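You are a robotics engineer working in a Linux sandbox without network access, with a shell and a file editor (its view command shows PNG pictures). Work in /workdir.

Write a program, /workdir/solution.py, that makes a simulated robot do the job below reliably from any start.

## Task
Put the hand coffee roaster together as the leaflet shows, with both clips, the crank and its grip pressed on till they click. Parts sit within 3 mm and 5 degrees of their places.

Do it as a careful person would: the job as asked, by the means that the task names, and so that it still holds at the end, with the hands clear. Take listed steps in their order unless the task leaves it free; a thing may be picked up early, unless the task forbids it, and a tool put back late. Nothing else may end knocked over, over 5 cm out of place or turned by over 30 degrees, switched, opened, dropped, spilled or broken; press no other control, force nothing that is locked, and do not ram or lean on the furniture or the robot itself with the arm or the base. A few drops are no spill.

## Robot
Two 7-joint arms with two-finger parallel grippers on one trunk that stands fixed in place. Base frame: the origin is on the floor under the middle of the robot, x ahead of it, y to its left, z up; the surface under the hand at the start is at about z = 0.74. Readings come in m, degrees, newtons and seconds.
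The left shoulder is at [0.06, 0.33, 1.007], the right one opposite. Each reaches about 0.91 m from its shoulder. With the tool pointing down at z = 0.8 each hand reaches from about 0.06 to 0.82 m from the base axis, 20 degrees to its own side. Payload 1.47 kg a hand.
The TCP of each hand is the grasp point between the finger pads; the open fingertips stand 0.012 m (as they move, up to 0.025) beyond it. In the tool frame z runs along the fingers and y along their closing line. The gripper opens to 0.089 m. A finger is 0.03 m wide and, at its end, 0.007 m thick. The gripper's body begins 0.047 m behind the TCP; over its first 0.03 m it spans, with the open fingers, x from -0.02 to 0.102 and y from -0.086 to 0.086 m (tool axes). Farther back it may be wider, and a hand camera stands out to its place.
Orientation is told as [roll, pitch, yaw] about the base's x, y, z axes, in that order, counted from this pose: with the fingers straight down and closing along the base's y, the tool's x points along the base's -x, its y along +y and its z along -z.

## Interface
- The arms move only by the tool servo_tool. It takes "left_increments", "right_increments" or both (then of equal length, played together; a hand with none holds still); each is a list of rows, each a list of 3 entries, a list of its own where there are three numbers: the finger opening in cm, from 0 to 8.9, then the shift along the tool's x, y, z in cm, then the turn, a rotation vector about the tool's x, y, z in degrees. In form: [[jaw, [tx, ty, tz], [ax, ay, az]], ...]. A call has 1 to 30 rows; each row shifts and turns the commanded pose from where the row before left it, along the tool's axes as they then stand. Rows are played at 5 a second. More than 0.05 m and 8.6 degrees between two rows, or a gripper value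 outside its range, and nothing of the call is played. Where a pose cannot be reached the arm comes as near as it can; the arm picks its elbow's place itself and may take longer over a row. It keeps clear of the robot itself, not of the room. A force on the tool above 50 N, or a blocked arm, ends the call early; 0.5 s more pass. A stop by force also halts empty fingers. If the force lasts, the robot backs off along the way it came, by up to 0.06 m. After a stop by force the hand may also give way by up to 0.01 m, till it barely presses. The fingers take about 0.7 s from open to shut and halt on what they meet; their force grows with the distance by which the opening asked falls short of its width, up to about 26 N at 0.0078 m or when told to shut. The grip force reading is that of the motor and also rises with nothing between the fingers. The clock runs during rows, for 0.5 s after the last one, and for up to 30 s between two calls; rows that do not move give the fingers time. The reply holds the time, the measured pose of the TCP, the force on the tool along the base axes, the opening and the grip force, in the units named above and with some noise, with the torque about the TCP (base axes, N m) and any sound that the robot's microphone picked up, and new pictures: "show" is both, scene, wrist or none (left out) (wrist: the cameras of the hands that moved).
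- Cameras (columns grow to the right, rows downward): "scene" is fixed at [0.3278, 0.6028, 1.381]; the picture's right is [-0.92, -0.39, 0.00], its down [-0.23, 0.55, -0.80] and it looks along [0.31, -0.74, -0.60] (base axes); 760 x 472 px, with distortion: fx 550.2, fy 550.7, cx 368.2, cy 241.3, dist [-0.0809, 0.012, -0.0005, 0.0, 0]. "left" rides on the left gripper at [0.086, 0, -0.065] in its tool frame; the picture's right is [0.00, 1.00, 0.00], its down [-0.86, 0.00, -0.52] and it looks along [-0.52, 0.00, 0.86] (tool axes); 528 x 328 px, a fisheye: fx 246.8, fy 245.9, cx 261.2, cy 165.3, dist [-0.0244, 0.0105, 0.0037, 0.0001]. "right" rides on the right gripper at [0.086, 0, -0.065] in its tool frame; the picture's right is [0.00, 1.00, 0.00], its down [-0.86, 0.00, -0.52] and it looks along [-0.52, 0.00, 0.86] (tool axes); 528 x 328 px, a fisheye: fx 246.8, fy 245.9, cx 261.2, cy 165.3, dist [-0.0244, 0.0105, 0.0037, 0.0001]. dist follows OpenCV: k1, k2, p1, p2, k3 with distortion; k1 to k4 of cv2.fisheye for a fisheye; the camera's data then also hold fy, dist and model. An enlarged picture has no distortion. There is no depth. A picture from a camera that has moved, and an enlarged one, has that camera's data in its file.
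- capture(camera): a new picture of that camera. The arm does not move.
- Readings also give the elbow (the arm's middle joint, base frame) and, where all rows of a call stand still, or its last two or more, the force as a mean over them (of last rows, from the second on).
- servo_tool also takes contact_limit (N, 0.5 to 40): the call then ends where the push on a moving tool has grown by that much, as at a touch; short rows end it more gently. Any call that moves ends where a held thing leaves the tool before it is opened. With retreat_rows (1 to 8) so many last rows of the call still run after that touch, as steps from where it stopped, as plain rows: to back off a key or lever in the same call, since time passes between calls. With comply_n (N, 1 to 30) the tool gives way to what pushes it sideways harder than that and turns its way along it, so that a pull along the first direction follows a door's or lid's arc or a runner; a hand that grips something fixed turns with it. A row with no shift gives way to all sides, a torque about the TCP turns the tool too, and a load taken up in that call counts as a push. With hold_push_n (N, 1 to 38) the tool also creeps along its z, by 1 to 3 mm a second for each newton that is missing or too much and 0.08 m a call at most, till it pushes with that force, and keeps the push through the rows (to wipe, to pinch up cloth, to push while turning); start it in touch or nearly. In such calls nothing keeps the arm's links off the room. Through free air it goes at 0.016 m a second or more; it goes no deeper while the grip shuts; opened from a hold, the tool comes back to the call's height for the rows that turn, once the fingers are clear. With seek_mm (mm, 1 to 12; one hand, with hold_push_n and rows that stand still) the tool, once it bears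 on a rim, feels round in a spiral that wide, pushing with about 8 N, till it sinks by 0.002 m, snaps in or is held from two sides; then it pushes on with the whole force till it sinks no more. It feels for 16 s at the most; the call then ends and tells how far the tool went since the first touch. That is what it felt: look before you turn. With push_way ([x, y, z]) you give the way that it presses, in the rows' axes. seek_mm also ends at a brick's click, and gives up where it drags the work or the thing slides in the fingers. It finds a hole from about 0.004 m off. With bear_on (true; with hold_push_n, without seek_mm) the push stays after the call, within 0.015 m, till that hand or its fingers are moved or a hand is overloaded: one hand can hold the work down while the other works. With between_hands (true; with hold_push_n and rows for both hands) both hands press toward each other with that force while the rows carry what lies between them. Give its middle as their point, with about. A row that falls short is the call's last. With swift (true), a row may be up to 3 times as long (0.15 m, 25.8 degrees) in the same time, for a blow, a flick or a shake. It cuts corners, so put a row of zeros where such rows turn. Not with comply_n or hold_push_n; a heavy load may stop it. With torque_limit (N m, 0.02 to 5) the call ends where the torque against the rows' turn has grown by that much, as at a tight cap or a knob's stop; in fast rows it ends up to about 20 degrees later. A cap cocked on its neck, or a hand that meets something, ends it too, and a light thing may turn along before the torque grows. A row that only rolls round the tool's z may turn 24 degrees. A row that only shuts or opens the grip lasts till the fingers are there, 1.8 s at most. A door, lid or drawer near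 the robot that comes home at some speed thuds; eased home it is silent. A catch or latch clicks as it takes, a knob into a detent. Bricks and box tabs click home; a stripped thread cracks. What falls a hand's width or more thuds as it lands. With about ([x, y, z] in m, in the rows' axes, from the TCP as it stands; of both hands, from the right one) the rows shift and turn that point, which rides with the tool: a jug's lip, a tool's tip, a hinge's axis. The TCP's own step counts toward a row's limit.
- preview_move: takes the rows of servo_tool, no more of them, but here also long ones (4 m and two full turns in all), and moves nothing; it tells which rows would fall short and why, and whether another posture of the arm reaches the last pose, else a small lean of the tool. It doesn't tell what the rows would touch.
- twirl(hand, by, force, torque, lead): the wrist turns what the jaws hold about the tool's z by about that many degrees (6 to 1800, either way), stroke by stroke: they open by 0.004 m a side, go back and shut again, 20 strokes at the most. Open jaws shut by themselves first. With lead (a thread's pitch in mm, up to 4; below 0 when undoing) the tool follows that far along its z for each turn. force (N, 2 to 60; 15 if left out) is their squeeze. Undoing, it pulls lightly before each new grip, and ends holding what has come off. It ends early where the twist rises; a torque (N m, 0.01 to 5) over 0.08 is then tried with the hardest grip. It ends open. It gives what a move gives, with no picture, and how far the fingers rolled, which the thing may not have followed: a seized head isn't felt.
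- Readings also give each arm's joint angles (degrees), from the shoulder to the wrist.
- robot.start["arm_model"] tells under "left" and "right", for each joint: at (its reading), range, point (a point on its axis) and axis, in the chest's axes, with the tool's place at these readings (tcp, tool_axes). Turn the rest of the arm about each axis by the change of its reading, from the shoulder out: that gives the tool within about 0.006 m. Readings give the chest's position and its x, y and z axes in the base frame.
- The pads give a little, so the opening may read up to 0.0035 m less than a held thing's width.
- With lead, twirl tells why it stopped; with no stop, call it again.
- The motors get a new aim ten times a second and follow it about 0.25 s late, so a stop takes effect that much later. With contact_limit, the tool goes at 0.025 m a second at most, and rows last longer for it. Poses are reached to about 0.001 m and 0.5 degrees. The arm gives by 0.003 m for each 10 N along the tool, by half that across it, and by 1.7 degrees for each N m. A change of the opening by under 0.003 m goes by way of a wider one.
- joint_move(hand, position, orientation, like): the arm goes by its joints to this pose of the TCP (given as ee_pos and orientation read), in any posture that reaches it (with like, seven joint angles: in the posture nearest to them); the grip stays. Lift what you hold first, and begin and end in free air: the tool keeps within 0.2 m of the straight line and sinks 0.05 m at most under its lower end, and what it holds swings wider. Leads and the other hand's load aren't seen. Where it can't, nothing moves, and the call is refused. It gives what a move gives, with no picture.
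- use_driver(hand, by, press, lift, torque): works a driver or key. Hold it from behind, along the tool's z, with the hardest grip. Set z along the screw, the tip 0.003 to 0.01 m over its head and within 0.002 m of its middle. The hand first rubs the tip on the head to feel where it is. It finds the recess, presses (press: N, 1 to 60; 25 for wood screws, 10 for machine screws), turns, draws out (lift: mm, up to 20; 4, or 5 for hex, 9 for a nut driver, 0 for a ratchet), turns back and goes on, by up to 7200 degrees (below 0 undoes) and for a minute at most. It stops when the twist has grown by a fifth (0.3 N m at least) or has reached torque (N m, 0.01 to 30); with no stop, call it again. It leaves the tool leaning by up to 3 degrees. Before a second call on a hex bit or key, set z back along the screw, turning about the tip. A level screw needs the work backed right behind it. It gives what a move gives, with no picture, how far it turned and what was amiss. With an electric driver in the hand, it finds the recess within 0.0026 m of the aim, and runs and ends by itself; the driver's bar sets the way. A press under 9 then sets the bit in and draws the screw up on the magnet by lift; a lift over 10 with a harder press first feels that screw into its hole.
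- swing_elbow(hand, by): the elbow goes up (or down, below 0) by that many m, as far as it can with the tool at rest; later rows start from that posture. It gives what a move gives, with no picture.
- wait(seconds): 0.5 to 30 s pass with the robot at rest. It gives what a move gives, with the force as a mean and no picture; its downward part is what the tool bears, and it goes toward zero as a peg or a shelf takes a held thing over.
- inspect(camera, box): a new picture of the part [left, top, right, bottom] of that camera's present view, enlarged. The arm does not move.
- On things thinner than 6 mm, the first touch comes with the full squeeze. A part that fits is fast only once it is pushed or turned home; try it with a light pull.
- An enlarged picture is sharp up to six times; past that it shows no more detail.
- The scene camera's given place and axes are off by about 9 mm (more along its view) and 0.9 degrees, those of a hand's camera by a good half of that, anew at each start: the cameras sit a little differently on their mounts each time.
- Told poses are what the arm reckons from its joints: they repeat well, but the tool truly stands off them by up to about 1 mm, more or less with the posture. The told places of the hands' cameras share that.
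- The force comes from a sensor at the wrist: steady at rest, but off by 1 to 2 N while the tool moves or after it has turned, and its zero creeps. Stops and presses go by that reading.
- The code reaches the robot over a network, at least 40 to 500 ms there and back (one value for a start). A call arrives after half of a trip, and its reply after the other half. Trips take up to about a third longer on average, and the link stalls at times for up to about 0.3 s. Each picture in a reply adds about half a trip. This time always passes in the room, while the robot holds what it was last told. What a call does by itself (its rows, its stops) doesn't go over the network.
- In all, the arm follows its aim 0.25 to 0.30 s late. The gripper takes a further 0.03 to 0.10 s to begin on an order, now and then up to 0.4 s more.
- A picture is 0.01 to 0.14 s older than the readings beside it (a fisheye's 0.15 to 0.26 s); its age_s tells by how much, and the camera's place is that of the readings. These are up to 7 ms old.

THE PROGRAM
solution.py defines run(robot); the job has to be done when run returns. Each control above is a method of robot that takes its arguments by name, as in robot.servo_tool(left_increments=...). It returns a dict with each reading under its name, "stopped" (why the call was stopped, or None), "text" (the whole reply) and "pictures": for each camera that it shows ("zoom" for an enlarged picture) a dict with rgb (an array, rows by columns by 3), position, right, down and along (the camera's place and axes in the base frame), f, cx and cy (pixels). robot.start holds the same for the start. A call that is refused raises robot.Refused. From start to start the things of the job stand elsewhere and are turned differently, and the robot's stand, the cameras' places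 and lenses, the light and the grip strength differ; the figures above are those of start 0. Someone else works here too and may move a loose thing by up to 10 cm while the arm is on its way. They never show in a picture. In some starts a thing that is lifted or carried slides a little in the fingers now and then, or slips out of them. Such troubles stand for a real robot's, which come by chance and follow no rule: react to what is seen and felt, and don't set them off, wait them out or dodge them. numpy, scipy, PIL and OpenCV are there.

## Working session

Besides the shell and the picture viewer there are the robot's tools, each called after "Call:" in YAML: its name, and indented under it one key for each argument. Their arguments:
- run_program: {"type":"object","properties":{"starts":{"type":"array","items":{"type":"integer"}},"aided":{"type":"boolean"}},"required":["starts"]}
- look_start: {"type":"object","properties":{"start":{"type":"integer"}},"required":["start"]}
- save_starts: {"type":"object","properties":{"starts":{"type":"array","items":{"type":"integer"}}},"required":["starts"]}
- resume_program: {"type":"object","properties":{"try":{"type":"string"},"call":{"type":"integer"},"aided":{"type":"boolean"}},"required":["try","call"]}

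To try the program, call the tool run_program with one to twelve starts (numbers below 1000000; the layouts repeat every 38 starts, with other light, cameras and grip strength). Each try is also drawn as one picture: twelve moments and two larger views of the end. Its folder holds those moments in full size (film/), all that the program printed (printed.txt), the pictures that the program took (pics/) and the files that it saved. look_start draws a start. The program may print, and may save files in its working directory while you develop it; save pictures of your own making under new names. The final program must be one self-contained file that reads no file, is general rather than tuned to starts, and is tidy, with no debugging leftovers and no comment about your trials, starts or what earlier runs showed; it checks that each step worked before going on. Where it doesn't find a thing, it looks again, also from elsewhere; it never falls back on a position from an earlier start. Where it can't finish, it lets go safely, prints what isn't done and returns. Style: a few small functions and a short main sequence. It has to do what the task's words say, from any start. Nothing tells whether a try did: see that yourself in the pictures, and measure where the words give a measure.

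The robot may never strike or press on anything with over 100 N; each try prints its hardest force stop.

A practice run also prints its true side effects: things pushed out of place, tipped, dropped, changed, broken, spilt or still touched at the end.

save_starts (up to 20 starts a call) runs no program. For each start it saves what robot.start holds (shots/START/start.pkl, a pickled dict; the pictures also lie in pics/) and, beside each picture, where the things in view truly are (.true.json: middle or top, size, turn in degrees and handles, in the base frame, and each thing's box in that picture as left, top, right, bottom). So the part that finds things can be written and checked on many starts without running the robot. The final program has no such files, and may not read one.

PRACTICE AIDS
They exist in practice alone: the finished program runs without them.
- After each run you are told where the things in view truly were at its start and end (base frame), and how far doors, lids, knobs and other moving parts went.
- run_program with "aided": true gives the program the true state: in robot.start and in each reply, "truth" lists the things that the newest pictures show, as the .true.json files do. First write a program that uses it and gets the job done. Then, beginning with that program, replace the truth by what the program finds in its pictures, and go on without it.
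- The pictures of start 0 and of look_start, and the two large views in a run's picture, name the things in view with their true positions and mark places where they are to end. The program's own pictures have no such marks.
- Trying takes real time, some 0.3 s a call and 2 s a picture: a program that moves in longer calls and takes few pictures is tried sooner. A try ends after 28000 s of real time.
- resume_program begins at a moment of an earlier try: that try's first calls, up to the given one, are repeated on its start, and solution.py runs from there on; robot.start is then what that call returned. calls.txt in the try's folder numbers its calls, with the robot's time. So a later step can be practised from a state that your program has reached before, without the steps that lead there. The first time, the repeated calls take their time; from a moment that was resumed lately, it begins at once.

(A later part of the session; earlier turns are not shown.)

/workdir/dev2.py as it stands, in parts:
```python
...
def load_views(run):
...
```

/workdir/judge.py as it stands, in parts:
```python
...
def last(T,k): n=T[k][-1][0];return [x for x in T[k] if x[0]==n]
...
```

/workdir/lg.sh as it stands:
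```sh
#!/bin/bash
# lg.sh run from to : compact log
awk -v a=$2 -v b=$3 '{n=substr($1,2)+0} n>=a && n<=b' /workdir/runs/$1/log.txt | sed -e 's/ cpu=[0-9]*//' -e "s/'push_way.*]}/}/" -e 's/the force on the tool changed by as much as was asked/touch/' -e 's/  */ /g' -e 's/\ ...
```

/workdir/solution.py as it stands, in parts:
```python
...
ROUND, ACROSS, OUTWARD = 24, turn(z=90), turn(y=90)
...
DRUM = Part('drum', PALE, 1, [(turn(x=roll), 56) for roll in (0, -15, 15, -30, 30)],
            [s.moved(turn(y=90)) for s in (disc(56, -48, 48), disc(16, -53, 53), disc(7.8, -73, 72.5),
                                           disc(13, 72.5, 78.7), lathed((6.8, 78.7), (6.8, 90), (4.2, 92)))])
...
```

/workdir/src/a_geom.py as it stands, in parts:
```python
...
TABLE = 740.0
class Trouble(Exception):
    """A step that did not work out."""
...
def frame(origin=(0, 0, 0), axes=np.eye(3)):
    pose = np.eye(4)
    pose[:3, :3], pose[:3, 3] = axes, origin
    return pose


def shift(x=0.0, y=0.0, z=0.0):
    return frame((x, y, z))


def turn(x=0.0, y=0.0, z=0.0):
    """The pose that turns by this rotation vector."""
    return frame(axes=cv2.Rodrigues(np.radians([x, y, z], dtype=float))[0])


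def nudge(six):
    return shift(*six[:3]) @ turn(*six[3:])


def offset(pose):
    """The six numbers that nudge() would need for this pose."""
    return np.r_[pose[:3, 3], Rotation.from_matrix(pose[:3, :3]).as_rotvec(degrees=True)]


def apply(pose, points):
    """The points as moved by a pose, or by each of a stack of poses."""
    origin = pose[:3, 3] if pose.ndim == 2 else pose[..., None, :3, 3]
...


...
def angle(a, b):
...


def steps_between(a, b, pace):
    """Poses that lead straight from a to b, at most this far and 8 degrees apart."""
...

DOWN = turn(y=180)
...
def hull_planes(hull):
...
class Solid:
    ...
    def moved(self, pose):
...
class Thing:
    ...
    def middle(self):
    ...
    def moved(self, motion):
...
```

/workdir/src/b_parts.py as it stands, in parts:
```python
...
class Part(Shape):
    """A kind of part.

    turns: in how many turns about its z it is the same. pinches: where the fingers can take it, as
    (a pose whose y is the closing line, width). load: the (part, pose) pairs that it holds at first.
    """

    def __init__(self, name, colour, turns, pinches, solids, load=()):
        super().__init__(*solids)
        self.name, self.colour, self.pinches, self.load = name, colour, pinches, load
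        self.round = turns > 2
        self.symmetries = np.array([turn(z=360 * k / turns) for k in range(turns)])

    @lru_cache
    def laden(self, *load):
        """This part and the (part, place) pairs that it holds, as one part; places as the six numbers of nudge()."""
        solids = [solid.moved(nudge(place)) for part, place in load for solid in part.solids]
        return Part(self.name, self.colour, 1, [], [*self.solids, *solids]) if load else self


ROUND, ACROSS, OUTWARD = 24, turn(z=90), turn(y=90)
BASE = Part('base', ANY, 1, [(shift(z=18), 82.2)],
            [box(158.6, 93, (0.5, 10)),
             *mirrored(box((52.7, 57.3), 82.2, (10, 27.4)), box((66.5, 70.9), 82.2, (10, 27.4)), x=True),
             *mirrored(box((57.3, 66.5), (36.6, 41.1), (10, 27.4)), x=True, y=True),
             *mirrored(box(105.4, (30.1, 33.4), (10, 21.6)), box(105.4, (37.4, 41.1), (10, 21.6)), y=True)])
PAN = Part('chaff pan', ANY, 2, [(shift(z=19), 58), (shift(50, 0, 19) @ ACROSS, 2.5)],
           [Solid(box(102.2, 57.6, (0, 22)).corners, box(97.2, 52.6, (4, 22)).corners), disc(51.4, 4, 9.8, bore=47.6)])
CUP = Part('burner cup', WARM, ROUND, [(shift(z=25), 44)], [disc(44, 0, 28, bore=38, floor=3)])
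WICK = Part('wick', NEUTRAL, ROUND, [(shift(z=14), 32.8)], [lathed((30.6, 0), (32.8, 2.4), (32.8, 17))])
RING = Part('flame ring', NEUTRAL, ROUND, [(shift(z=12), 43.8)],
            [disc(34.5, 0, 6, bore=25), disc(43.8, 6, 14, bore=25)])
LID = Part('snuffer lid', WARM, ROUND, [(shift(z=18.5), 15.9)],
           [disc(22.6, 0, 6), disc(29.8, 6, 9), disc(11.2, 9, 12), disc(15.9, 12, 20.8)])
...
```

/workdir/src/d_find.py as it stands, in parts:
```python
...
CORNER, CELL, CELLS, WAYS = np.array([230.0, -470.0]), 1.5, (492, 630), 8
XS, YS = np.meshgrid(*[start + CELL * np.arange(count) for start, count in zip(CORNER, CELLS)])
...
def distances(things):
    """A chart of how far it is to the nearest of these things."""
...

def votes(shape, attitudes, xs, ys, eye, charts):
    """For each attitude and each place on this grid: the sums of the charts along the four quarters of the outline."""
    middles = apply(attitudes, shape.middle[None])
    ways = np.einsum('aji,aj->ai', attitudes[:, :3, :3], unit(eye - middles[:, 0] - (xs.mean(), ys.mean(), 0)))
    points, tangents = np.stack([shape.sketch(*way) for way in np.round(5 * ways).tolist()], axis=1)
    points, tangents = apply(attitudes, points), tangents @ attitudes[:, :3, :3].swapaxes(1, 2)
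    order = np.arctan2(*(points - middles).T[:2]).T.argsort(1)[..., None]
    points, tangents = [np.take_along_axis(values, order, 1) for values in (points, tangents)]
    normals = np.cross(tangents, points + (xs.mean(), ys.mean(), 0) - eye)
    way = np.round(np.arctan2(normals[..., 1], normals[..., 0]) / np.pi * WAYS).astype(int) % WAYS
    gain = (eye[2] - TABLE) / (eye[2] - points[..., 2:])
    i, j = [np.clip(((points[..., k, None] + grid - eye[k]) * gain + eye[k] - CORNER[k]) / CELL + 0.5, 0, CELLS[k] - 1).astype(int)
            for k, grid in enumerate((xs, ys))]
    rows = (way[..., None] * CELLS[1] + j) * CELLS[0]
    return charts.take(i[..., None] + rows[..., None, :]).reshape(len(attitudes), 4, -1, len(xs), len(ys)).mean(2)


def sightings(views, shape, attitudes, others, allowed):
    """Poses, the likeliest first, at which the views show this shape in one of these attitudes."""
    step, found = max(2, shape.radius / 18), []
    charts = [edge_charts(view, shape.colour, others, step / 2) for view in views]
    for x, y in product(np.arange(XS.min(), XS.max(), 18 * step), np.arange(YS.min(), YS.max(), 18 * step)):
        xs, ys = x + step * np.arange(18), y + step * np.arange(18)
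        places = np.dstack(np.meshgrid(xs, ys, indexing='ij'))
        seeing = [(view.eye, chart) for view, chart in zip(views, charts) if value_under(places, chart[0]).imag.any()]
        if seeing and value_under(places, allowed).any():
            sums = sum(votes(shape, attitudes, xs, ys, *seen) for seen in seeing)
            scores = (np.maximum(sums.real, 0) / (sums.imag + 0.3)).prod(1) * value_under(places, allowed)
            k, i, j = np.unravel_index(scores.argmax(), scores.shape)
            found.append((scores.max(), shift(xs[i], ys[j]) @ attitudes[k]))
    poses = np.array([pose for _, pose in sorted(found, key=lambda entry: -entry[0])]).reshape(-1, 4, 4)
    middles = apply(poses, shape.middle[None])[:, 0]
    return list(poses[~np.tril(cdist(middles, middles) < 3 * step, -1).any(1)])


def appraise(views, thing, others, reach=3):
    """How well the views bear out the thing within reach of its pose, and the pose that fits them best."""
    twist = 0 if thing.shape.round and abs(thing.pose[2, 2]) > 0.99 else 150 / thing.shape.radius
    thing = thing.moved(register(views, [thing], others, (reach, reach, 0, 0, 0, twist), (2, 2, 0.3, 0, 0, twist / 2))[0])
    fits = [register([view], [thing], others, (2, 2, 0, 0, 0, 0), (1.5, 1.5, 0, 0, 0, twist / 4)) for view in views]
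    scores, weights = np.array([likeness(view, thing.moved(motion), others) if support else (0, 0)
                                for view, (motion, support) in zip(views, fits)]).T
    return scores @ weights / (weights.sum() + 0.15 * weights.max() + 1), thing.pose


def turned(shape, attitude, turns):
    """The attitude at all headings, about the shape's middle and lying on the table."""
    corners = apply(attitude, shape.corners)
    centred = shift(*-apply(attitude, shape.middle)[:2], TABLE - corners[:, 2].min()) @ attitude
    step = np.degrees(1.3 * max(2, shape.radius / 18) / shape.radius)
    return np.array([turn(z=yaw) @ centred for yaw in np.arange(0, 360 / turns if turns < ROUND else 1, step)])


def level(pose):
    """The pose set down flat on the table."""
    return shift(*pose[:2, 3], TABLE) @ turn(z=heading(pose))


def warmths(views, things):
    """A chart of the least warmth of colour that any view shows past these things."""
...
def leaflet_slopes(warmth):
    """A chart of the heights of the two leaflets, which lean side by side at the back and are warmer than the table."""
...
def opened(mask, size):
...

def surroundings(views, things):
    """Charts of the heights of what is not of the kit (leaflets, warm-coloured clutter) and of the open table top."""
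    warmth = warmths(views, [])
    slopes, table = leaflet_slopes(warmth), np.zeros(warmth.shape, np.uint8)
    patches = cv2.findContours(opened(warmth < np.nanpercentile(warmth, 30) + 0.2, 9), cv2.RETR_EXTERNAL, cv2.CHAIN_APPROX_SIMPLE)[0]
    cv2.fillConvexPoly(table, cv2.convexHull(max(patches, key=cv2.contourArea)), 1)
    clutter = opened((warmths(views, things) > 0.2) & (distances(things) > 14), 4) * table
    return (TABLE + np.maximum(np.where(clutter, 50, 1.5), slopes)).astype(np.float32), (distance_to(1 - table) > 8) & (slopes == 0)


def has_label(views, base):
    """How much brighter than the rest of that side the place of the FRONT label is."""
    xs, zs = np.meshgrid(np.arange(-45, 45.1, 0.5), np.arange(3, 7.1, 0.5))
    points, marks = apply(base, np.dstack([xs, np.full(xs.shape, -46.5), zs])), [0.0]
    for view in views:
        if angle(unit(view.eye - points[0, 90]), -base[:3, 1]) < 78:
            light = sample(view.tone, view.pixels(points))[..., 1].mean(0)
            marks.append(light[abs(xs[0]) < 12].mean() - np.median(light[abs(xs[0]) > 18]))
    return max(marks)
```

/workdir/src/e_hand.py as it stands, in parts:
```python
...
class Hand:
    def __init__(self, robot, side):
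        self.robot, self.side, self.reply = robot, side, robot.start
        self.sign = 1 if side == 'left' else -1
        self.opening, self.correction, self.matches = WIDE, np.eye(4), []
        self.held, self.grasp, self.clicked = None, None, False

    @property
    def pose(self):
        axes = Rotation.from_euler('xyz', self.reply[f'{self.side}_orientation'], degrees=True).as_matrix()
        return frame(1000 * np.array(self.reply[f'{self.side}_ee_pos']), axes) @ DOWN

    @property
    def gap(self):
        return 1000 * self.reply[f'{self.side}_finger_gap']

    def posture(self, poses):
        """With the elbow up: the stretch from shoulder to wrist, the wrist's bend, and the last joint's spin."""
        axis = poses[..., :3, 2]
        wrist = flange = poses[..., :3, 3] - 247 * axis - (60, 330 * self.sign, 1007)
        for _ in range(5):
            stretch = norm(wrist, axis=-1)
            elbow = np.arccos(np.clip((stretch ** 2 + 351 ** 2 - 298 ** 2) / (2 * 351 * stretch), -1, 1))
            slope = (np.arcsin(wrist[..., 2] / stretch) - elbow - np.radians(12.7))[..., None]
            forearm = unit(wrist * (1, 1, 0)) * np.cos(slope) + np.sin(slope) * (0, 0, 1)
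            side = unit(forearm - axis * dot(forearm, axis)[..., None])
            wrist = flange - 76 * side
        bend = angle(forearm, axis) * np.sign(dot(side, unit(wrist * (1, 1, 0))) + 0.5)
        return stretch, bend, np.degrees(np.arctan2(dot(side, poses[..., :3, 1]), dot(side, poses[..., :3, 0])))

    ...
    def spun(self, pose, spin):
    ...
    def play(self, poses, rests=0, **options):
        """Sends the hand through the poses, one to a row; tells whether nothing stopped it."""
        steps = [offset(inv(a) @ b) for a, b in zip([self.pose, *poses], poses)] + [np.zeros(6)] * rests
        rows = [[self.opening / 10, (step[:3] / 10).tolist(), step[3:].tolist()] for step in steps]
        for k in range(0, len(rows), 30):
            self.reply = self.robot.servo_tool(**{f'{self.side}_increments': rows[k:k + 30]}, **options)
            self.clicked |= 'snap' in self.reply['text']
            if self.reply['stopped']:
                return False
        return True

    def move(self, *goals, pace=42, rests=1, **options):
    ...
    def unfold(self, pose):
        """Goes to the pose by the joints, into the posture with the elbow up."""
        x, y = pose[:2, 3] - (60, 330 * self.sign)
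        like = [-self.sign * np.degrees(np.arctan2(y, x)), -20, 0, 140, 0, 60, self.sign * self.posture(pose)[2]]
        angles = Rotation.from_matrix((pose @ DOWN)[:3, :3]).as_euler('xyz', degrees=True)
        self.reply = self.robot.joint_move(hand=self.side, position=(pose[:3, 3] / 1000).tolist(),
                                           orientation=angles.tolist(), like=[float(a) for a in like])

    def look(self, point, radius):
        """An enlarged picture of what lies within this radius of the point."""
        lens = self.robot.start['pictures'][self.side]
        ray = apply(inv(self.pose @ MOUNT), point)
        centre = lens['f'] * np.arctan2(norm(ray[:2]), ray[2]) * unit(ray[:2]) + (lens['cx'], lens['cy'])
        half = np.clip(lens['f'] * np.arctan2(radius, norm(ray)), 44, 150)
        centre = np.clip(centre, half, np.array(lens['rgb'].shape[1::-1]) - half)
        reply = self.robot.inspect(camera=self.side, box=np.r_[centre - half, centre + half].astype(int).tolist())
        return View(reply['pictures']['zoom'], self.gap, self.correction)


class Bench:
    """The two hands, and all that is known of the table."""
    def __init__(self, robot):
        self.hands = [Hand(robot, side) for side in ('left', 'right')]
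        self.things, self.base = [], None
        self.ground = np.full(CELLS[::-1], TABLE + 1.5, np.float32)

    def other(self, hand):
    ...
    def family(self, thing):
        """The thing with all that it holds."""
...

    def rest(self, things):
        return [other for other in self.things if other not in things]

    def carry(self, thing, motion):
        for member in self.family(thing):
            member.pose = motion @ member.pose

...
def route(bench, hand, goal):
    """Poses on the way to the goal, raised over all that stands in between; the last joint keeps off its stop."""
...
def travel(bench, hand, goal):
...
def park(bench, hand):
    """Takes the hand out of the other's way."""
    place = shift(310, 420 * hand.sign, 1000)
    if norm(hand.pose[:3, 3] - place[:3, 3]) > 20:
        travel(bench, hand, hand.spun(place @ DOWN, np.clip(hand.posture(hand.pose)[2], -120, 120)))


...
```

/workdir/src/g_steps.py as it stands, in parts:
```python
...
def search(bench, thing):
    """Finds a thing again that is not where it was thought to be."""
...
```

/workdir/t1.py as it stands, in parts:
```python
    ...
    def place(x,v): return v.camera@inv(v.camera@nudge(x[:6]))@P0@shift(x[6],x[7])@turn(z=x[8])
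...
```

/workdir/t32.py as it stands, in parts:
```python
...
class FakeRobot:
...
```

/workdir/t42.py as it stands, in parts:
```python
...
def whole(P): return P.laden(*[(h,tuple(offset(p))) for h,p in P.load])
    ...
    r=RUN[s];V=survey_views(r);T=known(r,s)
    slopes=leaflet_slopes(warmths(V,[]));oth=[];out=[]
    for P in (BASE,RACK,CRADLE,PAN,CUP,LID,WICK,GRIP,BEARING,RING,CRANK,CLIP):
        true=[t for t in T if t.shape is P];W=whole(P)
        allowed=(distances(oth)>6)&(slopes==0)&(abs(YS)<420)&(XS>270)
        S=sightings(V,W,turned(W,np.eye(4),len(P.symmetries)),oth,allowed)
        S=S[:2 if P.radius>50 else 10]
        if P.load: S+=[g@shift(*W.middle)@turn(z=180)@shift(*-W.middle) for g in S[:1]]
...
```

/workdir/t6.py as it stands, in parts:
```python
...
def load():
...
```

View /workdir/v/a.png

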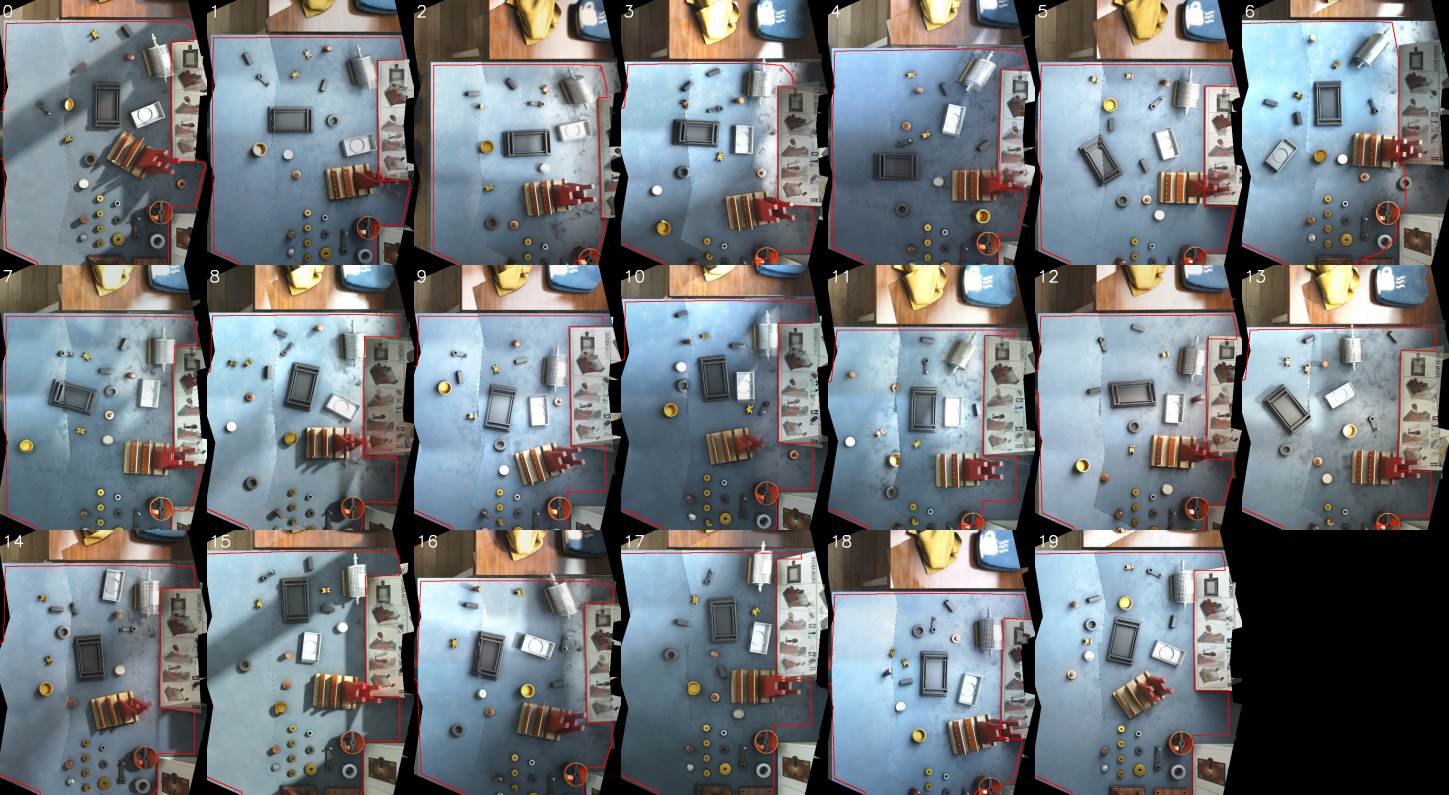

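```bash
cd /workdir && export OMP_NUM_THREADS=1 OPENBLAS_NUM_THREADS=1 && python3 - <<'E'
s=open('src/d_find.py').read()
a=s.index("def surroundings");b=s.index("def has_label")
s=s[:a]+'''def surroundings(views, things):
    """Charts of the heights of what is not of the kit (leaflets, warm-coloured clutter) and of the open table top."""
    warmth = warmths(views, [])
    patches = cv2.connectedComponentsWithStats(opened(warmth < np.nanpercentile(warmth, 30) + 0.2, 9))[2][1:]
    near, right = CORNER + CELL * patches[patches[:, 4].argmax(), :2] + 15
    slopes, table = leaflet_slopes(warmth), (XS > near) & (YS > right)
    clutter = opened((warmths(views, things) > 0.2) & (distances(things) > 14) & table, 4)
    return (TABLE + np.maximum(np.where(clutter, 50, 1.5), slopes)).astype(np.float32), table & (slopes == 0)


'''+s[b:]
open('src/d_find.py','w').write(s)
s=open('t42.py').read()
s=s.replace("slopes=leaflet_slopes(warmths(V,[]))","table=surroundings(V,[])[1]").replace("(slopes==0)&(abs(YS)<420)&(XS>270)","table").replace("2 if P.radius>50 else 10","2 if P.radius>50 else 8")
open('t42.py','w').write(s)
E
nohup python3 t42.py g1.pkl 0 1 2 3 4 5 6 7 8 9 > o1.txt 2>&1 &
cd /workdir; OMP_NUM_THREADS=1 OPENBLAS_NUM_THREADS=1 nohup python3 t42.py g2.pkl 10 11 12 13 14 15 16 17 18 19 > o2.txt 2>&1 &
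cd /workdir; ./lg.sh 011_start3 420 471 | cut -c1-210
```

```text
[420 t=797] REG 302 look_at_roaster base 15 moved [-0.4 -0.2 0. 0. 0. -0.5] at [470.3 18.8 754. ] sup 0.41
[420 t=797] REG 307 align crank 1 moved [0.2 1.2 -1.3 1.3 0.1 0.1] at [469.5 -111.1 827. ] sup 0.58
[420 t=797] GOAL [470.8 -89.1 844.7] [61.1 60.6 -74.4]
[421 t=800] servo r 7 {cl: 6} p [471.2 -106.5 844.3] [1.1 78.7 -89.1] F [0. -0.1 0. ] gap 20.0 26.0 
[423 t=800] REG 308 look_at_roaster base 15 moved [0.1 -0. 0. 0. 0. -0.2] at [470.5 18.8 754. ] sup 0.44
[423 t=800] REG 313 align crank 1 moved [-0. 1.3 -1.2 1.9 -0.1 0. ] at [470.4 -88.6 828.9] sup 0.56
[423 t=800] GOAL [470.5 -89.6 844.6] [60.7 60.3 -74.9]
[424 t=803] servo r 2 p [471.1 -106.6 844.3] [-0.4 78.3 -91. ] F [0.1 0. -0.2] gap 20.0 25.8 
[425 t=805] servo r 10 {cl: 3.5} p [470.3 -87.2 844.5] [-0.4 78.4 -91. ] F [-0.1 -0.4 -0.2] gap 20.0 26.2 
[425 t=805] inserted; hand minus goal [0.4 -0.2 2.3 -0.2 0.3 0. ] clicked False
[426 t=806] servo r 2 {cl: 6} p [470.2 -87.2 844.4] [-0.4 78.3 -91. ] F [0. -0.2 -0.2] gap 20.0 25.8 
[427 t=811] servo l 18 p [311. 420.5 1000.7] [-0.2 0.3 -90. ] F [0.4 -0.3 0. ] gap 88.8 0.1 
[428 t=815] servo l 16 p [470.9 38.9 914.3] [-0.1 -0.3 -90.4] F [0.3 -0.2 0.1] gap 63.9 0.1 
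[429 t=816] servo l 2 p [471.1 40.9 880.6] [0.1 0.2 -90.3] F [0.4 -0.1 0.1] gap 63.9 0.0 
[430 t=818] servo l 6 {cl: 5} p [469.8 39.2 856.8] [0.1 0.2 -90.3] F [0.1 0. 0. ] gap 63.9 0.2 
[431 t=819] servo l 2 p [470.5 40.2 858.1] [-0.2 -0.2 -90.3] F [0.1 -0.1 0.1] gap 63.9 0.0 
[432 t=820] servo l 2 p [470.5 40.1 858.1] [-0.2 -0.2 -90.3] F [0.1 0.1 0.2] gap 54.7 26.0 
[433 t=823] servo r 10 {cl: 30} p [471.9 -80.9 844.3] [-1.5 77.9 -91.9] F [-2.9 -14. -0.3] gap 20.0 25.7 heard: snap
[434 t=824] servo r 2 p [470.4 -73.9 844.3] [-0.2 78.3 -90.6] F [-0.1 0. 0. ] gap 23.9 0.1 
[435 t=826] servo r 5 p [470.6 -129.2 845. ] [-0.1 78.3 -90.6] F [0. -0.1 -0.1] gap 23.9 0.2 
[436 t=827] servo l 2 p [471.4 40.3 858.1] [-0.2 -0.2 -90.4] F [0.1 0.2 -0.1] gap 60.0 0.0 
[437 t=829] servo l 5 p [470.6 40.8 913. ] [-0.2 -0.2 -90.4] F [-0.2 0. -0.4] gap 60.0 0.0 
[439 t=829] REG 314 look_at_roaster base 15 moved [0.3 0.3 0. 0. 0. -0.2] at [470.7 19.1 754. ] sup 0.46
[439 t=829] REG 319 check_seated crank 1 moved [0.3 -0.1 0.2 0.2 0.1 0.1] at [470. -71.7 829.2] sup 0.69
[439 t=829] astray [-1.1 0.2 0. ]
[439 t=829] TRUE crank minus believed [1. 0.7 0. ] tilt 90 yaw 39 -91
[439 t=829] ===== (15, 'grip')
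[439 t=829] plan grip right w 22 grasp [-2.5 2.5 39.7 -7.9 -19. -44.5] posture [521.4 41.6 87.9] [379.3 70.4 156.1]
[440 t=836] servo l 16 p [311.1 420.2 998.6] [-0.1 -0.3 -40.5] F [0.3 -0.4 -0.2] gap 60.0 0.0 
[441 t=842] servo r 26 p [641.7 -108.3 834.5] [-0.3 -20.2 -44.7] F [-0.1 -0.2 -0.5] gap 29.9 0.0 
[442 t=842] REG 320 confirm grip 1 moved [-0.1 0.2 0.1 0. 0. 0. ] at [643.9 -110.7 758.4] sup 0.53
[443 t=843] servo r 2 p [641.2 -108.6 802.3] [0.1 -20.1 -44.9] F [0.2 -0.2 -0.4] gap 29.9 0.1 
[444 t=845] servo r 6 {cl: 5} p [641.5 -107.3 779.6] [0. -19.8 -45.1] F [0. 0.1 0.1] gap 29.9 0.1 
[445 t=846] servo r 2 p [640.9 -108.5 779.9] [0. -19.8 -45.1] F [0.1 -0.1 -0.2] gap 29.9 0.1 
[446 t=847] servo r 2 p [640.8 -108.4 779.8] [0. -19.8 -45.1] F [0.2 -0.1 -0.1] gap 21.6 26.2 
[447 t=848] servo r 4 p [641.4 -108.2 834.4] [0. -19.7 -45.1] F [-0.3 -0.1 -0.5] gap 21.6 26.4 
[448 t=854] servo r 25 p [468.6 -181. 812.7] [0.5 69.9 -90. ] F [0.1 -0.1 0.5] gap 21.6 26.1 
[449 t=855] servo r 3 p [469.3 -150.5 811.7] [0.6 69.9 -90.5] F [-0.2 0. 0.5] gap 21.6 26.4 
[450 t=862] servo l 25 p [615.2 -28.5 945.3] [-0.4 0. -159.8] F [-0.2 0.3 -0.1] gap 88.8 0.0 
[452 t=862] REG 321 look_at_roaster base 16 moved [-0.3 -0.6 0. 0. 0. 0.4] at [470.4 18.5 754. ] sup 0.48
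[452 t=862] REG 326 align grip 1 moved [-0.2 -0.7 0.6 0.5 -0. -0.1] at [468.9 -132.5 808.1] sup 0.59
[452 t=862] GOAL [471.1 -101.6 812.4] [54. 53.9 -77.9]
[453 t=866] servo r 7 {cl: 6} p [470.7 -126. 812.8] [-0.4 69.5 -90.2] F [-0.1 -0.2 -0.1] gap 21.6 26.1 
[455 t=866] REG 327 look_at_roaster base 16 moved [-0.1 -0.1 0. 0. 0. 0. ] at [470.3 18.5 754. ] sup 0.49
[455 t=866] REG 332 align grip 1 moved [-0.1 -0.4 0.4 2.3 0. -0. ] at [470.2 -108.1 809.1] sup 0.57
[455 t=866] GOAL [470.6 -101.5 812.9] [52.6 52.5 -78.5]
[456 t=868] servo r 2 p [469.6 -125.3 812.9] [-0.5 67.7 -90.3] F [0. 0. 0.] gap 21.6 25.8 
[457 t=871] servo r 13 {cl: 3.5} p [471.2 -114. 813.9] [0.6 67.5 -89.8] F [-0.2 -0.1 1.6] gap 21.6 25.7 STOP stopped in row 8 (right hand): touch; 
[457 t=871] inserted; hand minus goal [-3.9 0.6 -11.9 -0.3 -0.2 -0.1] clicked False
[458 t=874] servo r 12 {cl: 6} p [471.7 -99.8 813.3] [0.5 67.7 -89.9] F [0. -1.8 3.2] gap 21.6 25.7 
[459 t=878] servo l 20 p [309.7 420.6 1000.2] [-0.1 -0.1 -107.2] F [0.2 0.1 0.2] gap 88.8 0.0 
[460 t=883] servo l 16 p [471.7 40.3 912.4] [0.3 0.2 -90.1] F [0. 0. -0.3] gap 63.9 0.1 
[461 t=884] servo l 2 p [469.9 39.5 880. ] [0.1 -0.2 -90.1] F [0. 0.1 0.2] gap 63.9 0.1 
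[462 t=886] servo l 6 {cl: 5} p [470.9 39.6 857.6] [-0.3 0.1 -90.1] F [0.1 0. 0.2] gap 63.9 0.0 
[463 t=886] servo l 2 p [470.1 40.2 856.6] [-0.3 0.1 -90.1] F [-0.1 0. 0.2] gap 63.9 0.0 
[464 t=888] servo l 2 p [470.4 40.4 856.9] [0.2 -0.2 -90.2] F [0.9 0.5 0.1] gap 54.7 25.8 
[465 t=891] servo r 10 {cl: 30} p [472. -94.7 812.2] [0.1 67.4 -90.3] F [-5.3 -17.9 5. ] gap 21.6 26.5 heard: snap
[466 t=892] servo r 2 p [471. -85.5 812.4] [0.1 67.4 -90.3] F [0. 0. -0.1] gap 25.5 0.1 
[467 t=893] servo r 5 p [470.5 -140.1 812.7] [0.1 67.3 -90.3] F [0. 0. -0.2] gap 25.5 0.0 
[468 t=895] servo l 2 p [470.1 39.7 857. ] [0. -0.1 -90.1] F [0.1 0. 0.1] gap 60.0 0.1 
[469 t=897] servo l 5 p [470.2 40.1 911.8] [0. -0.1 -90.1] F [0.1 -0.3 0. ] gap 60.0 0.0 
[471 t=897] REG 333 look_at_roaster base 16 moved [-0.1 1.4 0. 0. 0. 0.4] at [470.2 19.9 754. ] sup 0.52
[471 t=897] REG 338 check_seated grip 1 moved [0. 0.1 0.1 0.1 0. 0.1] at [470.8 -82.1 808.7] sup 0.51
[471 t=897] astray [-1.2 0.2 0. ]
[471 t=897] END
```

```bash
cd /workdir
grep -h "commanded" -r runs/00[1-8]_start*/printed.txt runs/00[1-9]_start*/log.txt 2>/dev/null | cut -c1-400 | sed 's/.*\(.\{60\}commanded.*\)/\1/' | sort | uniq -c | sort -rn | head -5; python3 - <<'E'
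import pickle,numpy as np
from scipy.spatial.transform import Rotation as R
C=pickle.load(open('/workdir/runs/011_start3/calls.pkl','rb'))
# is the commanded pose kept between calls?  e_k = measured_k - (measured_{k-1} + steps)
D=R.from_euler('y',180,degrees=True);last={};E={'left':[],'right':[]}
for n,name,side,rows,opts,stop,p,o in C:
    if p.ndim==0: continue
    if side in last and rows and not stop and not last[side][2]:
        q,r=last[side][0].copy(),R.from_euler('xyz',last[side][1],degrees=True)*D
        for row in rows: q+=r.apply(np.array(row[1])*10);r=r*R.from_rotvec(row[2],degrees=True)
        E[side].append((n,1000*p-q,len(rows),np.abs([x[1] for x in rows]).max()))
    last[side]=(1000*p,o,stop)
for s in E:
    e=np.array([x[1] for x in E[s]]);ok=np.abs(e).max(1)<3;e=e[ok]
    print(s,len(e),'std',e.std(0).round(2),'lag1',[round(np.corrcoef(e[1:,i],e[:-1,i])[0,1],2) for i in range(3)],'still',np.array([x[1] for x in E[s] if x[3]==0 and np.abs(x[1]).max()<3]).std(0).round(2))
E
cat o1.txt o2.txt
```

```text
      8  the force on the tool changed by as much as was asked; the commanded pose now lies on the row's line, as far along as the tool got
      1 ed in row 6 (right hand): the held thing left the tool; the commanded pose is now the measured one
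      1 [130 t=288 cpu=38] servo l 10 {'hold_push_n': 10, 'seek_mm': 3, 'push_way': [0.005235963831419701, -0.008726415877184503, 0.9999482158335475]} p [569.3 106.  864.1] [ 0.1 -0.1 91.9] F [-0.1 -0.2  0.1] gap 44.0 27.6 q [ 29.  23.  -5. 105.   2.  53. -66.] STOP left joints allow a turn about the tool's z of: [120.0, -270.0] | the left tool went since the first touch: [0.0013, 0.0, -0.0182] | stopped 
left 161 std [0.52 0.46 0.51] lag1 [np.float64(-0.17), np.float64(-0.31), np.float64(-0.12)] still [0.29 0.22 0.15]
right 119 std [0.44 0.4  0.68] lag1 [np.float64(-0.3), np.float64(-0.29), np.float64(-0.34)] still [0.15 0.12 0.68]
```

```bash
cd /workdir && export OMP_NUM_THREADS=1 OPENBLAS_NUM_THREADS=1 && cat > t45.py <<'E'
exec(open('t32.py').read().split("if __name__")[0])
b=Bench(FakeRobot())
ALL=[]
for run in ('011_start3','011_start5','011_start9','011_start19'):
  C=pickle.load(open(f'runs/{run}/calls.pkl','rb'));aim={};N={'left':[],'right':[]}
  for n,name,side,rows,opts,stop,p,o in C:
    h=b.hands[side=='right'];meas=frame(1000*p,Rotation.from_euler('xyz',o,degrees=True).as_matrix())@DOWN
    if name=='joint_move': aim[side]=h.spun(shift(310,420*h.sign,1000)@DOWN,-120*h.sign);continue
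    path=[aim[side]]
    for r in rows: path.append(path[-1]@nudge(np.r_[np.array(r[1])*10,r[2]]))
    if stop:
        fine=[q for a,c in zip(path,path[1:]) for q in steps_between(a,c,.2)]
        aim[side]=min(fine,key=lambda q:norm(q[:3,3]-meas[:3,3])) if 'touch' in stop else meas
    else: aim[side]=path[-1]
    N[side].append((n,(meas-aim[side])[:3,3],offset(meas@inv(aim[side]))[3:],bool(stop),norm(path[-1][:3,3]-path[0][:3,3])))
  for s in N:
    e=np.array([x[1] for x in N[s]]);a=np.array([x[2] for x in N[s]]);ok=abs(e).max(1)<3
    print(run,s,len(e),ok.sum(),'mean',e[ok].mean(0),'std',e[ok].std(0),'ang',a[ok].mean(0),a[ok].std(0),'lag1',np.array([np.corrcoef(e[ok][1:,i],e[ok][:-1,i])[0,1] for i in range(3)]))
  if run=='011_start3':
    for x in N['right'][30:62]: print(x[0],x[1],x[2],x[3],round(x[4],1))
E
python3 t45.py
```

```text
011_start3 left 191 163 mean [-0.24  0.04 -0.37] std [0.57 0.5  0.67] ang [-0.07  0.   -0.02] [0.15 0.15 0.14] lag1 [0.74 0.62 0.68]
011_start3 right 133 125 mean [-0.36  0.35 -0.21] std [0.56 0.81 1.11] ang [ 0.06 -0.03 -0.  ] [0.16 0.23 0.15] lag1 [0.6  0.79 0.81]
125 [-0.52 -0.09  0.3 ] [-0.43 -0.55  0.11] False 22.8
126 [-0.64 -0.1   0.25] [ 0.07 -0.48  0.11] False 0.4
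127 [-0.64 -0.3   0.05] [ 0.04 -0.38  0.11] False 0.0
128 [-0.61 -0.73  0.75] [ 0.04 -0.38  0.11] False 55.0
129 [-0.85  0.02  0.08] [-0.05 -0.43  0.01] False 128.5
133 [-0.9  -0.06  0.49] [-0.15 -0.49  0.04] False 20.5
136 [-0.81 -0.08  0.94] [-0.01 -0.6   0.09] False 0.4
137 [0. 0. 0.] [-0.  0.  0.] True 13.0
138 [0. 0. 0.] [-0.  0.  0.] False 0.0
139 [-0.2 -0.1 -0.3] [-0.  0.  0.] False 55.0
142 [-1.2 -0.1 -0.6] [ 0.04 -0.14 -0.02] False 486.8
151 [-0.17  0.18 -0.72] [-0.08 -0.07  0.12] False 122.4
152 [-0.14  0.34  0.19] [-0.05 -0.05 -0.06] False 126.6
153 [-0.23  0.13  1.04] [-0.13 -0.24  0.18] False 63.3
165 [0.9  0.38 2.12] [-0.2  -0.45  0.48] False 312.3
174 [-0.03  1.11  0.59] [-0.11  0.03  0.05] False 239.6
175 [-0.1   0.78  0.15] [-0.03  0.03 -0.02] False 90.9
197 [-0.77  0.85 -0.05] [-0.04 -0.11 -0.02] False 331.1
206 [-0.21  1.16 -0.33] [0.02 0.2  0.08] False 213.4
218 [-0.38  0.86  0.08] [-0.06  0.14  0.27] False 214.0
227 [-0.47  1.96 -1.52] [-0.12  0.06  0.17] False 447.2
239 [ 0.21  1.43 -1.8 ] [ 0.05 -0.21  0.21] False 447.0
249 [-0.38  1.94 -1.86] [ 0.06  0.02 -0.09] False 462.1
261 [-1.77  2.67 -2.52] [-0.03 -0.02 -0.04] False 462.3
271 [-1.02  2.22 -1.13] [ 0.41 -0.28 -0.15] False 363.1
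283 [-1.66  2.61 -3.95] [ 0.25 -0.41 -0.05] False 362.9
292 [-1.51  3.23 -2.47] [ 0.17 -0.36 -0.35] False 200.4
315 [-0.4   2.5   0.56] [ 0.01 -0.22 -0.34] False 341.0
316 [-0.22  1.79  0.92] [-0.15 -0.19 -0.33] False 35.3
318 [0.1  2.11 1.55] [-0.03 -0.38 -0.24] False 34.2
319 [-0.64  1.6   0.9 ] [ 0.08 -0.57 -0.16] False 22.6
320 [-0.24  1.51  1.45] [ 0.2  -0.76 -0.07] False 1.2
011_start5 left 171 152 mean [-0.13  0.15 -0.22] std [0.45 0.44 0.93] ang [-0.    0.07  0.03] [0.17 0.16 0.15] lag1 [0.14 0.44 0.81]
011_start5 right 125 114 mean [-0.08  0.23  0.19] std [0.56 0.76 0.95] ang [0.09 0.01 0.02] [0.2  0.2  0.14] lag1 [0.68 0.77 0.71]
011_start9 left 182 182 mean [-0.17 -0.1  -0.11] std [0.43 0.48 0.61] ang [-0.01  0.02  0.01] [0.12 0.14 0.12] lag1 [0.47 0.56 0.68]
011_start9 right 98 82 mean [-0.18  0.39  0.28] std [0.89 0.84 0.92] ang [ 0.16  0.08 -0.09] [0.27 0.3  0.24] lag1 [0.75 0.73 0.59]
011_start19 left 141 128 mean [ 0.02  0.03 -0.25] std [0.7  0.48 0.86] ang [0.05 0.05 0.06] [0.14 0.15 0.17] lag1 [0.47 0.24 0.65]
011_start19 right 163 161 mean [ 0.14 -0.18 -0.11] std [0.95 0.46 0.81] ang [ 0.   -0.02  0.01] [0.21 0.33 0.16] lag1 [0.87 0.57 0.74]
```

```bash
cd /workdir && sleep 200; cat o1.txt o2.txt; python3 -c "import scipy;print(scipy.__version__)"
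```

```text
0 base 52|rack 50,28|cradl 32,x22|chaff 53|burne 66,x21|snuff 60,x32|wick 70,x30|grip 55,x31|beari 47,45,x24|flame 36,x18|crank 47,x21|clip 50,50,x30
1 base 55,x33|rack 54,x34|cradl 29,x21|chaff 44,x17|burne 57,x20|snuff 61,x41|wick 64,x39|grip 56,x36|beari 41,41,x28|flame 39,x33|crank 48,x29|clip 41,33,x25
2 base 58,x33|rack 49,x28|cradl 29,x20|chaff 40,x21|burne 53,x21|snuff 66,x38|wick 48,x31|grip x47,x33|beari 44,41,x28|flame 36,x22|crank 45,x20|clip 47,34,x24
10 base 52,x14|rack 52,x26|cradl 41,x24|chaff 46,x13|burne 63,x22|snuff 60,x37|wick 68,x38|grip 49,x38|beari 49,39,x28|flame 36,x30|crank 59,x26|clip 46,32,x30
11 base 50,x13|rack 48,x29|cradl 33,29|chaff 33,x13|burne 58,x21|snuff 48,x34|wick 75,x32|grip 53,x33|beari 49,45,x24|flame 36,x8|crank 50,x23|clip 47,x0,x0
12 base 54,x37|rack 52,26|cradl 35,x21|chaff 46|burne 62,x21|snuff 53,x34|wick 67,x31|grip 40,x35|beari 49,43,x27|flame 39,x21|crank 48,x27|clip 52#5,38,x25
1.16.1
```

```bash
cd /workdir && python3 - <<'E'
s=open('src/d_find.py').read()
a=s.index("def turned");b=s.index("def level")
s=s[:a]+'''@lru_cache
def attitudes(part):
    """The turns that lay the part on each face that it can rest on, the most upright first."""
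    planes, centre, faces = hull_planes(ConvexHull(part.corners)), part.points.mean(0), []
    for *normal, level in planes[planes[:, 2].argsort()]:
        foot = centre - np.multiply(normal, normal @ centre + level)
        if (planes @ (*foot, 1)).max() < 0.01 and all(angle(part.symmetries[:, :3, :3] @ normal, face).min() > 10 for face in faces):
            faces.append(np.array(normal))
    return [frame(axes=Rotation.align_vectors((0, 0, -1), face)[0].as_matrix()) for face in faces[:6]]


def turned(shape, attitude):
    """The attitude at all headings, about the shape's middle and lying on the table."""
    centred = shift(*-apply(attitude, shape.middle)[:2], TABLE - apply(attitude, shape.corners)[:, 2].min()) @ attitude
    turns = len(shape.symmetries) if abs(attitude[2, 2]) > 0.99 else 1
    step = np.degrees(1.3 * max(2, shape.radius / 18) / shape.radius)
    return [turn(z=yaw) @ centred for yaw in np.arange(0, 360 / turns if turns < ROUND else 1, step)]


'''+s[b:]
s=s.replace("def votes(shape, attitudes,","def votes(shape, poses,").replace("For each attitude and each place on this grid","For each pose, shifted to each place on this grid")
a=s.index("def votes");b=s.index("def appraise")
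s=s[:a]+s[a:b].replace("attitudes","poses").replace('''    poses = np.array([pose for _, pose in sorted(found, key=lambda entry: -entry[0])]).reshape(-1, 4, 4)
    middles = apply(poses, shape.middle[None])[:, 0]
    return list(poses[~np.tril''','''    found = np.array([pose for _, pose in sorted(found, key=lambda entry: -entry[0])]).reshape(-1, 4, 4)
    middles = apply(found, shape.middle[None])[:, 0]
    return list(found[~np.tril''').replace('"""Poses, the likeliest first, at which the views show this shape in one of these poses."""','"""Shifts these poses of the shape all over the allowed cells, and gives those that the views show best."""')+s[b:]
open('src/d_find.py','w').write(s)

s=open('src/e_hand.py').read()
s=s.replace("""    def posture(self, poses):""","""    @property
    def twisted(self):
        return abs(self.reply[f'{self.side}_joint angles'][2]) > 35

    def ask(self, control, **arguments):
        try:
            return getattr(self.robot, control)(**arguments)
        except self.robot.Refused as refusal:
            raise Trouble(f'refused: {refusal}') from None

    def posture(self, poses):""")
s=s.replace("self.robot.servo_tool(**{","self.ask('servo_tool', **{")
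s=s.replace("""self.robot.joint_move(hand=self.side, position=(pose[:3, 3] / 1000).tolist(),
                                           orientation""","""self.ask('joint_move', hand=self.side, position=(pose[:3, 3] / 1000).tolist(),
                              orientation""")
s=s.replace("self.robot.inspect(camera","self.ask('inspect', camera")
s=s.replace("""        self.things, self.base = [], None
        self.ground = np.full(CELLS[::-1], TABLE + 1.5, np.float32)
""","""        self.things, self.base = [], None
        self.ground, self.table = np.full(CELLS[::-1], TABLE + 1.5, np.float32), None
""")
s=s.replace("""    def rest(self, things):""","""    def whole(self, thing):
        \"\"\"The shape of the thing with all that it holds.\"\"\"
        return thing.shape.laden(*[(held.shape, tuple(offset(inv(thing.pose) @ held.pose).round(2)))
                                   for held in self.family(thing)[1:]])

    def rest(self, things):""")
s=s.replace("""    def carry(self, thing, motion):
        for member""","""    def carry(self, thing, pose):
        \"\"\"Notes that the thing has this pose, and that what it holds has gone along.\"\"\"
        motion = pose @ inv(thing.pose)
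        for member""")
s=s.replace("""    if norm(hand.pose[:3, 3] - place[:3, 3]) > 20:
        travel(bench, hand, hand.spun(place @ DOWN, np.clip(hand.posture(hand.pose)[2], -120, 120)))
""","""    place = hand.spun(place, np.clip(hand.posture(hand.pose)[2], -120, 120))
    if norm(hand.pose[:3, 3] - place[:3, 3]) > 20:
        hand.move(*route(bench, hand, place), pace=48)
    if hand.twisted or norm(offset(inv(place) @ hand.pose)) > 20:
        hand.unfold(place)
""").replace("place = shift(310, 420 * hand.sign, 1000)\n","place = shift(310, 420 * hand.sign, 1000) @ DOWN\n").replace("Takes the hand out of the other's way.","Takes the hand out of the other's way, and its elbow back up.")
open('src/e_hand.py','w').write(s)
E
sed -n '/^def park/,/^BEAR/p' src/e_hand.py; grep -h " q \[" runs/011_start17/log.txt | grep "servo l" | sed 's/.* q \[/[/' | cut -d']' -f1 | awk 'NR%6==0' | head -30; cat o1.txt o2.txt | cut -c1-210
```

```text
def park(bench, hand):
    """Takes the hand out of the other's way, and its elbow back up."""
    place = shift(310, 420 * hand.sign, 1000) @ DOWN
    place = hand.spun(place, np.clip(hand.posture(hand.pose)[2], -120, 120))
    if norm(hand.pose[:3, 3] - place[:3, 3]) > 20:
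        hand.move(*route(bench, hand, place), pace=48)
    if hand.twisted or norm(offset(inv(place) @ hand.pose)) > 20:
        hand.unfold(place)


BEARINGS = np.array([turn(z=yaw) @ turn(y=pitch) @ DOWN @ shift(*-MOUNT[:3, 3])
[  22.  -20.   13.  123.    4.   76. -164.
[ 16. -50. -26. 147. -20.  80. 129.
[ 125.  -15. -106.  129.  -19.   49.  122.
[ 156.  -46. -130.   91.  -40.   62.  122.
[ 167.  -43. -114.  102.  -44.   65.  117.
[ 160.  -46. -105.  118.  -53.   61.   80.
[ 165.  -53. -108.   94.  -44.   75.   70.
[ 146.  -48. -112.  106.  -51.   64.   76.
[ 163.  -48. -107.  101.  -49.   70.   75.
[175. -77. -93.  45. -78.  97. 131.
0 base 52|rack 50,28|cradl 32,x22|chaff 53|burne 66,x21|snuff 60,x32|wick 70,x30|grip 55,x31|beari 47,45,x24|flame 36,x18|crank 47,x21|clip 50,50,x30
1 base 55,x33|rack 54,x34|cradl 29,x21|chaff 44,x17|burne 57,x20|snuff 61,x41|wick 64,x39|grip 56,x36|beari 41,41,x28|flame 39,x33|crank 48,x29|clip 41,33,x25
2 base 58,x33|rack 49,x28|cradl 29,x20|chaff 40,x21|burne 53,x21|snuff 66,x38|wick 48,x31|grip x47,x33|beari 44,41,x28|flame 36,x22|crank 45,x20|clip 47,34,x24
10 base 52,x14|rack 52,x26|cradl 41,x24|chaff 46,x13|burne 63,x22|snuff 60,x37|wick 68,x38|grip 49,x38|beari 49,39,x28|flame 36,x30|crank 59,x26|clip 46,32,x30
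11 base 50,x13|rack 48,x29|cradl 33,29|chaff 33,x13|burne 58,x21|snuff 48,x34|wick 75,x32|grip 53,x33|beari 49,45,x24|flame 36,x8|crank 50,x23|clip 47,x0,x0
12 base 54,x37|rack 52,26|cradl 35,x21|chaff 46|burne 62,x21|snuff 53,x34|wick 67,x31|grip 40,x35|beari 49,43,x27|flame 39,x21|crank 48,x27|clip 52#5,38,x25
```

```bash
cd /workdir
pkill -f t42.py; export OMP_NUM_THREADS=1 OPENBLAS_NUM_THREADS=1 && cat > t46.py <<'E'
from t35 import *
out={}
for s in map(int,sys.argv[1:]):
    run=f'011_start{s}';names=[(int(m[1]),m[2]) for l in open(f'runs/{run}/log.txt') if (m:=re.match(r'\[(\d+) .*REG \d+ confirm (.*) 1 moved',l))]
    at={int(re.match(r'\[(\d+)',l)[1]):np.array(re.search(r'at \[(.*?)\]',l)[1].split(),float) for l in open(f'runs/{run}/log.txt') if ' confirm ' in l and 'REG' in l}
    V={v.n:v for v in load_views(run) if v.who=='pick_up'};row=[]
    for n,name in names:
        v=V[n];t=min((t for t in v.things if t.shape.name==name),key=lambda t:norm(t.middle-at[n]));oth=[o for o in v.things if o is not t]
        sc,pose=appraise([v],t,oth,8)
        neg=max(appraise([v],t.moved(shift(*d)),oth,8)[0] for d in ((25,0),(0,-25)))
        row.append(f'{name[:5]} {100*sc:.0f}/{100*neg:.0f}')
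        if t.shape is DRUM: row.append('flip %.0f'%(100*appraise([v],Thing(DRUM,t.pose@turn(z=180)),oth,8)[0]))
    print(s,'|'.join(row),flush=True)
E
(timeout 400 python3 t46.py 3 4 5 7 8 9 > o1.txt 2>&1 & timeout 400 python3 t46.py 14 15 16 17 18 19 > o2.txt 2>&1; wait); cat o1.txt o2.txt
```

```text
3 base 41/23|chaff 45/19|burne 55/3|wick 72/1|flame 33/0|snuff 50/0|stand 57/46|stand 55/22|wind  63/43|wind  50/35|beari 50/0|beari 52/0|drum 42/21|flip 33|clip 37/0|clip 60/0|clip 60/0|crank 38/2|grip 36/0
4 base 41/18|chaff 55/22|burne 56/0|burne 57/0|wick 64/1|flame 7/2|snuff 57/0|stand 0/0|stand 0/11|wind  55/0|wind  60/0|wind  47/46|wind  49/0|beari 56/0|beari 52/0|drum 40/11|flip 32|clip 63/22|crank 48/5|crank 44/4|grip 41/0
5 base 50/16|chaff 53/25|burne 55/2|wick 58/0|flame 32/3|snuff 60/0|stand 0/0|stand 0/0|wind  49/0|wind  52/0|beari 58/0|beari 58/0|drum 29/13|flip 23|clip 67/30|clip 63/26|crank 50/0|grip 41/2
7 base 43/24|chaff 42/16|chaff 45/4|burne 58/3|wick 72/0|flame 24/0|flame 25/0|snuff 66/0|stand 0/0|stand 0/0|wind  56/0|wind  64/52|wind  65/49|beari 59/0|beari 58/0|drum 24/10|flip 16|clip 44/18|clip 68/28|crank 46/2|crank 43/0|grip 36/0
8 base 48/29|chaff 52/7|burne 50/3|wick 62/0|flame 34/3|flame 28/0|snuff 56/0|stand 0/0|stand 56/20|wind  35/36|wind  66/43|wind  63/48|wind  55/0|beari 47/3|beari 56/0|drum 37/11|flip 34|clip 47/0|clip 44/0|crank 40/2|crank 41/0
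9 chaff 50/22|burne 60/4|wick 68/0|flame 38/0|snuff 35/0|stand 0/0|stand 54/0|wind  49/45|wind  61/0|beari 56/0|beari 53/0|drum 34/12|flip 27|clip 44/1|clip 64/28|crank 39/2|crank 44/0|grip 0/0
14 chaff 26/12|chaff 19/8|chaff 19/14|burne 12/0|burne 12/1|wick 71/1|flame 27/0|snuff 59/0|stand 58/22|stand 65/27|wind  53/38|wind  43/39|wind  43/36|beari 26/0|beari 23/0|beari 26/0
15 base 46/27|chaff 50/21|burne 54/5|wick 65/0|flame 16/2|snuff 46/0|stand 0/0|stand 0/0|wind  34/0|wind  49/24|wind  56/38|wind  50/30|beari 54/0|beari 53/0|drum 25/8|flip 21|clip 46/19|clip 33/10|crank 39/0|grip 27/4
16 chaff 47/20|burne 47/3|wick 56/0|flame 28/3|snuff 56/0|stand 0/0|stand 57/20|stand 54/15|wind  42/36|wind  60/0|beari 56/0|beari 54/0|drum 41/15|flip 31|clip 40/19|clip 29/9|crank 38/9|crank 37/4|grip 29/0
17 base 36/17|chaff 41/17|burne 50/3|wick 56/0|flame 20/1|snuff 53/0|stand 54/18
18 chaff 50/23|burne 52/5|wick 63/0|flame 44/0|snuff 59/0|stand 61/13|stand 0/0|wind  53/15|wind  62/49|wind  42/41|wind  52/42|beari 58/0|beari 52/0|drum 30/12|flip 26|clip 65/25|crank 54/6
19 chaff 57/24|burne 61/4|wick 57/0|flame 38/2|snuff 64/0|snuff 45/0|stand 0/0|stand 69/0|wind  52/0|wind  49/23|beari 54/11|beari 54/0|drum 24/10|flip 14|clip 52/21|clip 56/25|crank 52/5|grip 42/0
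```

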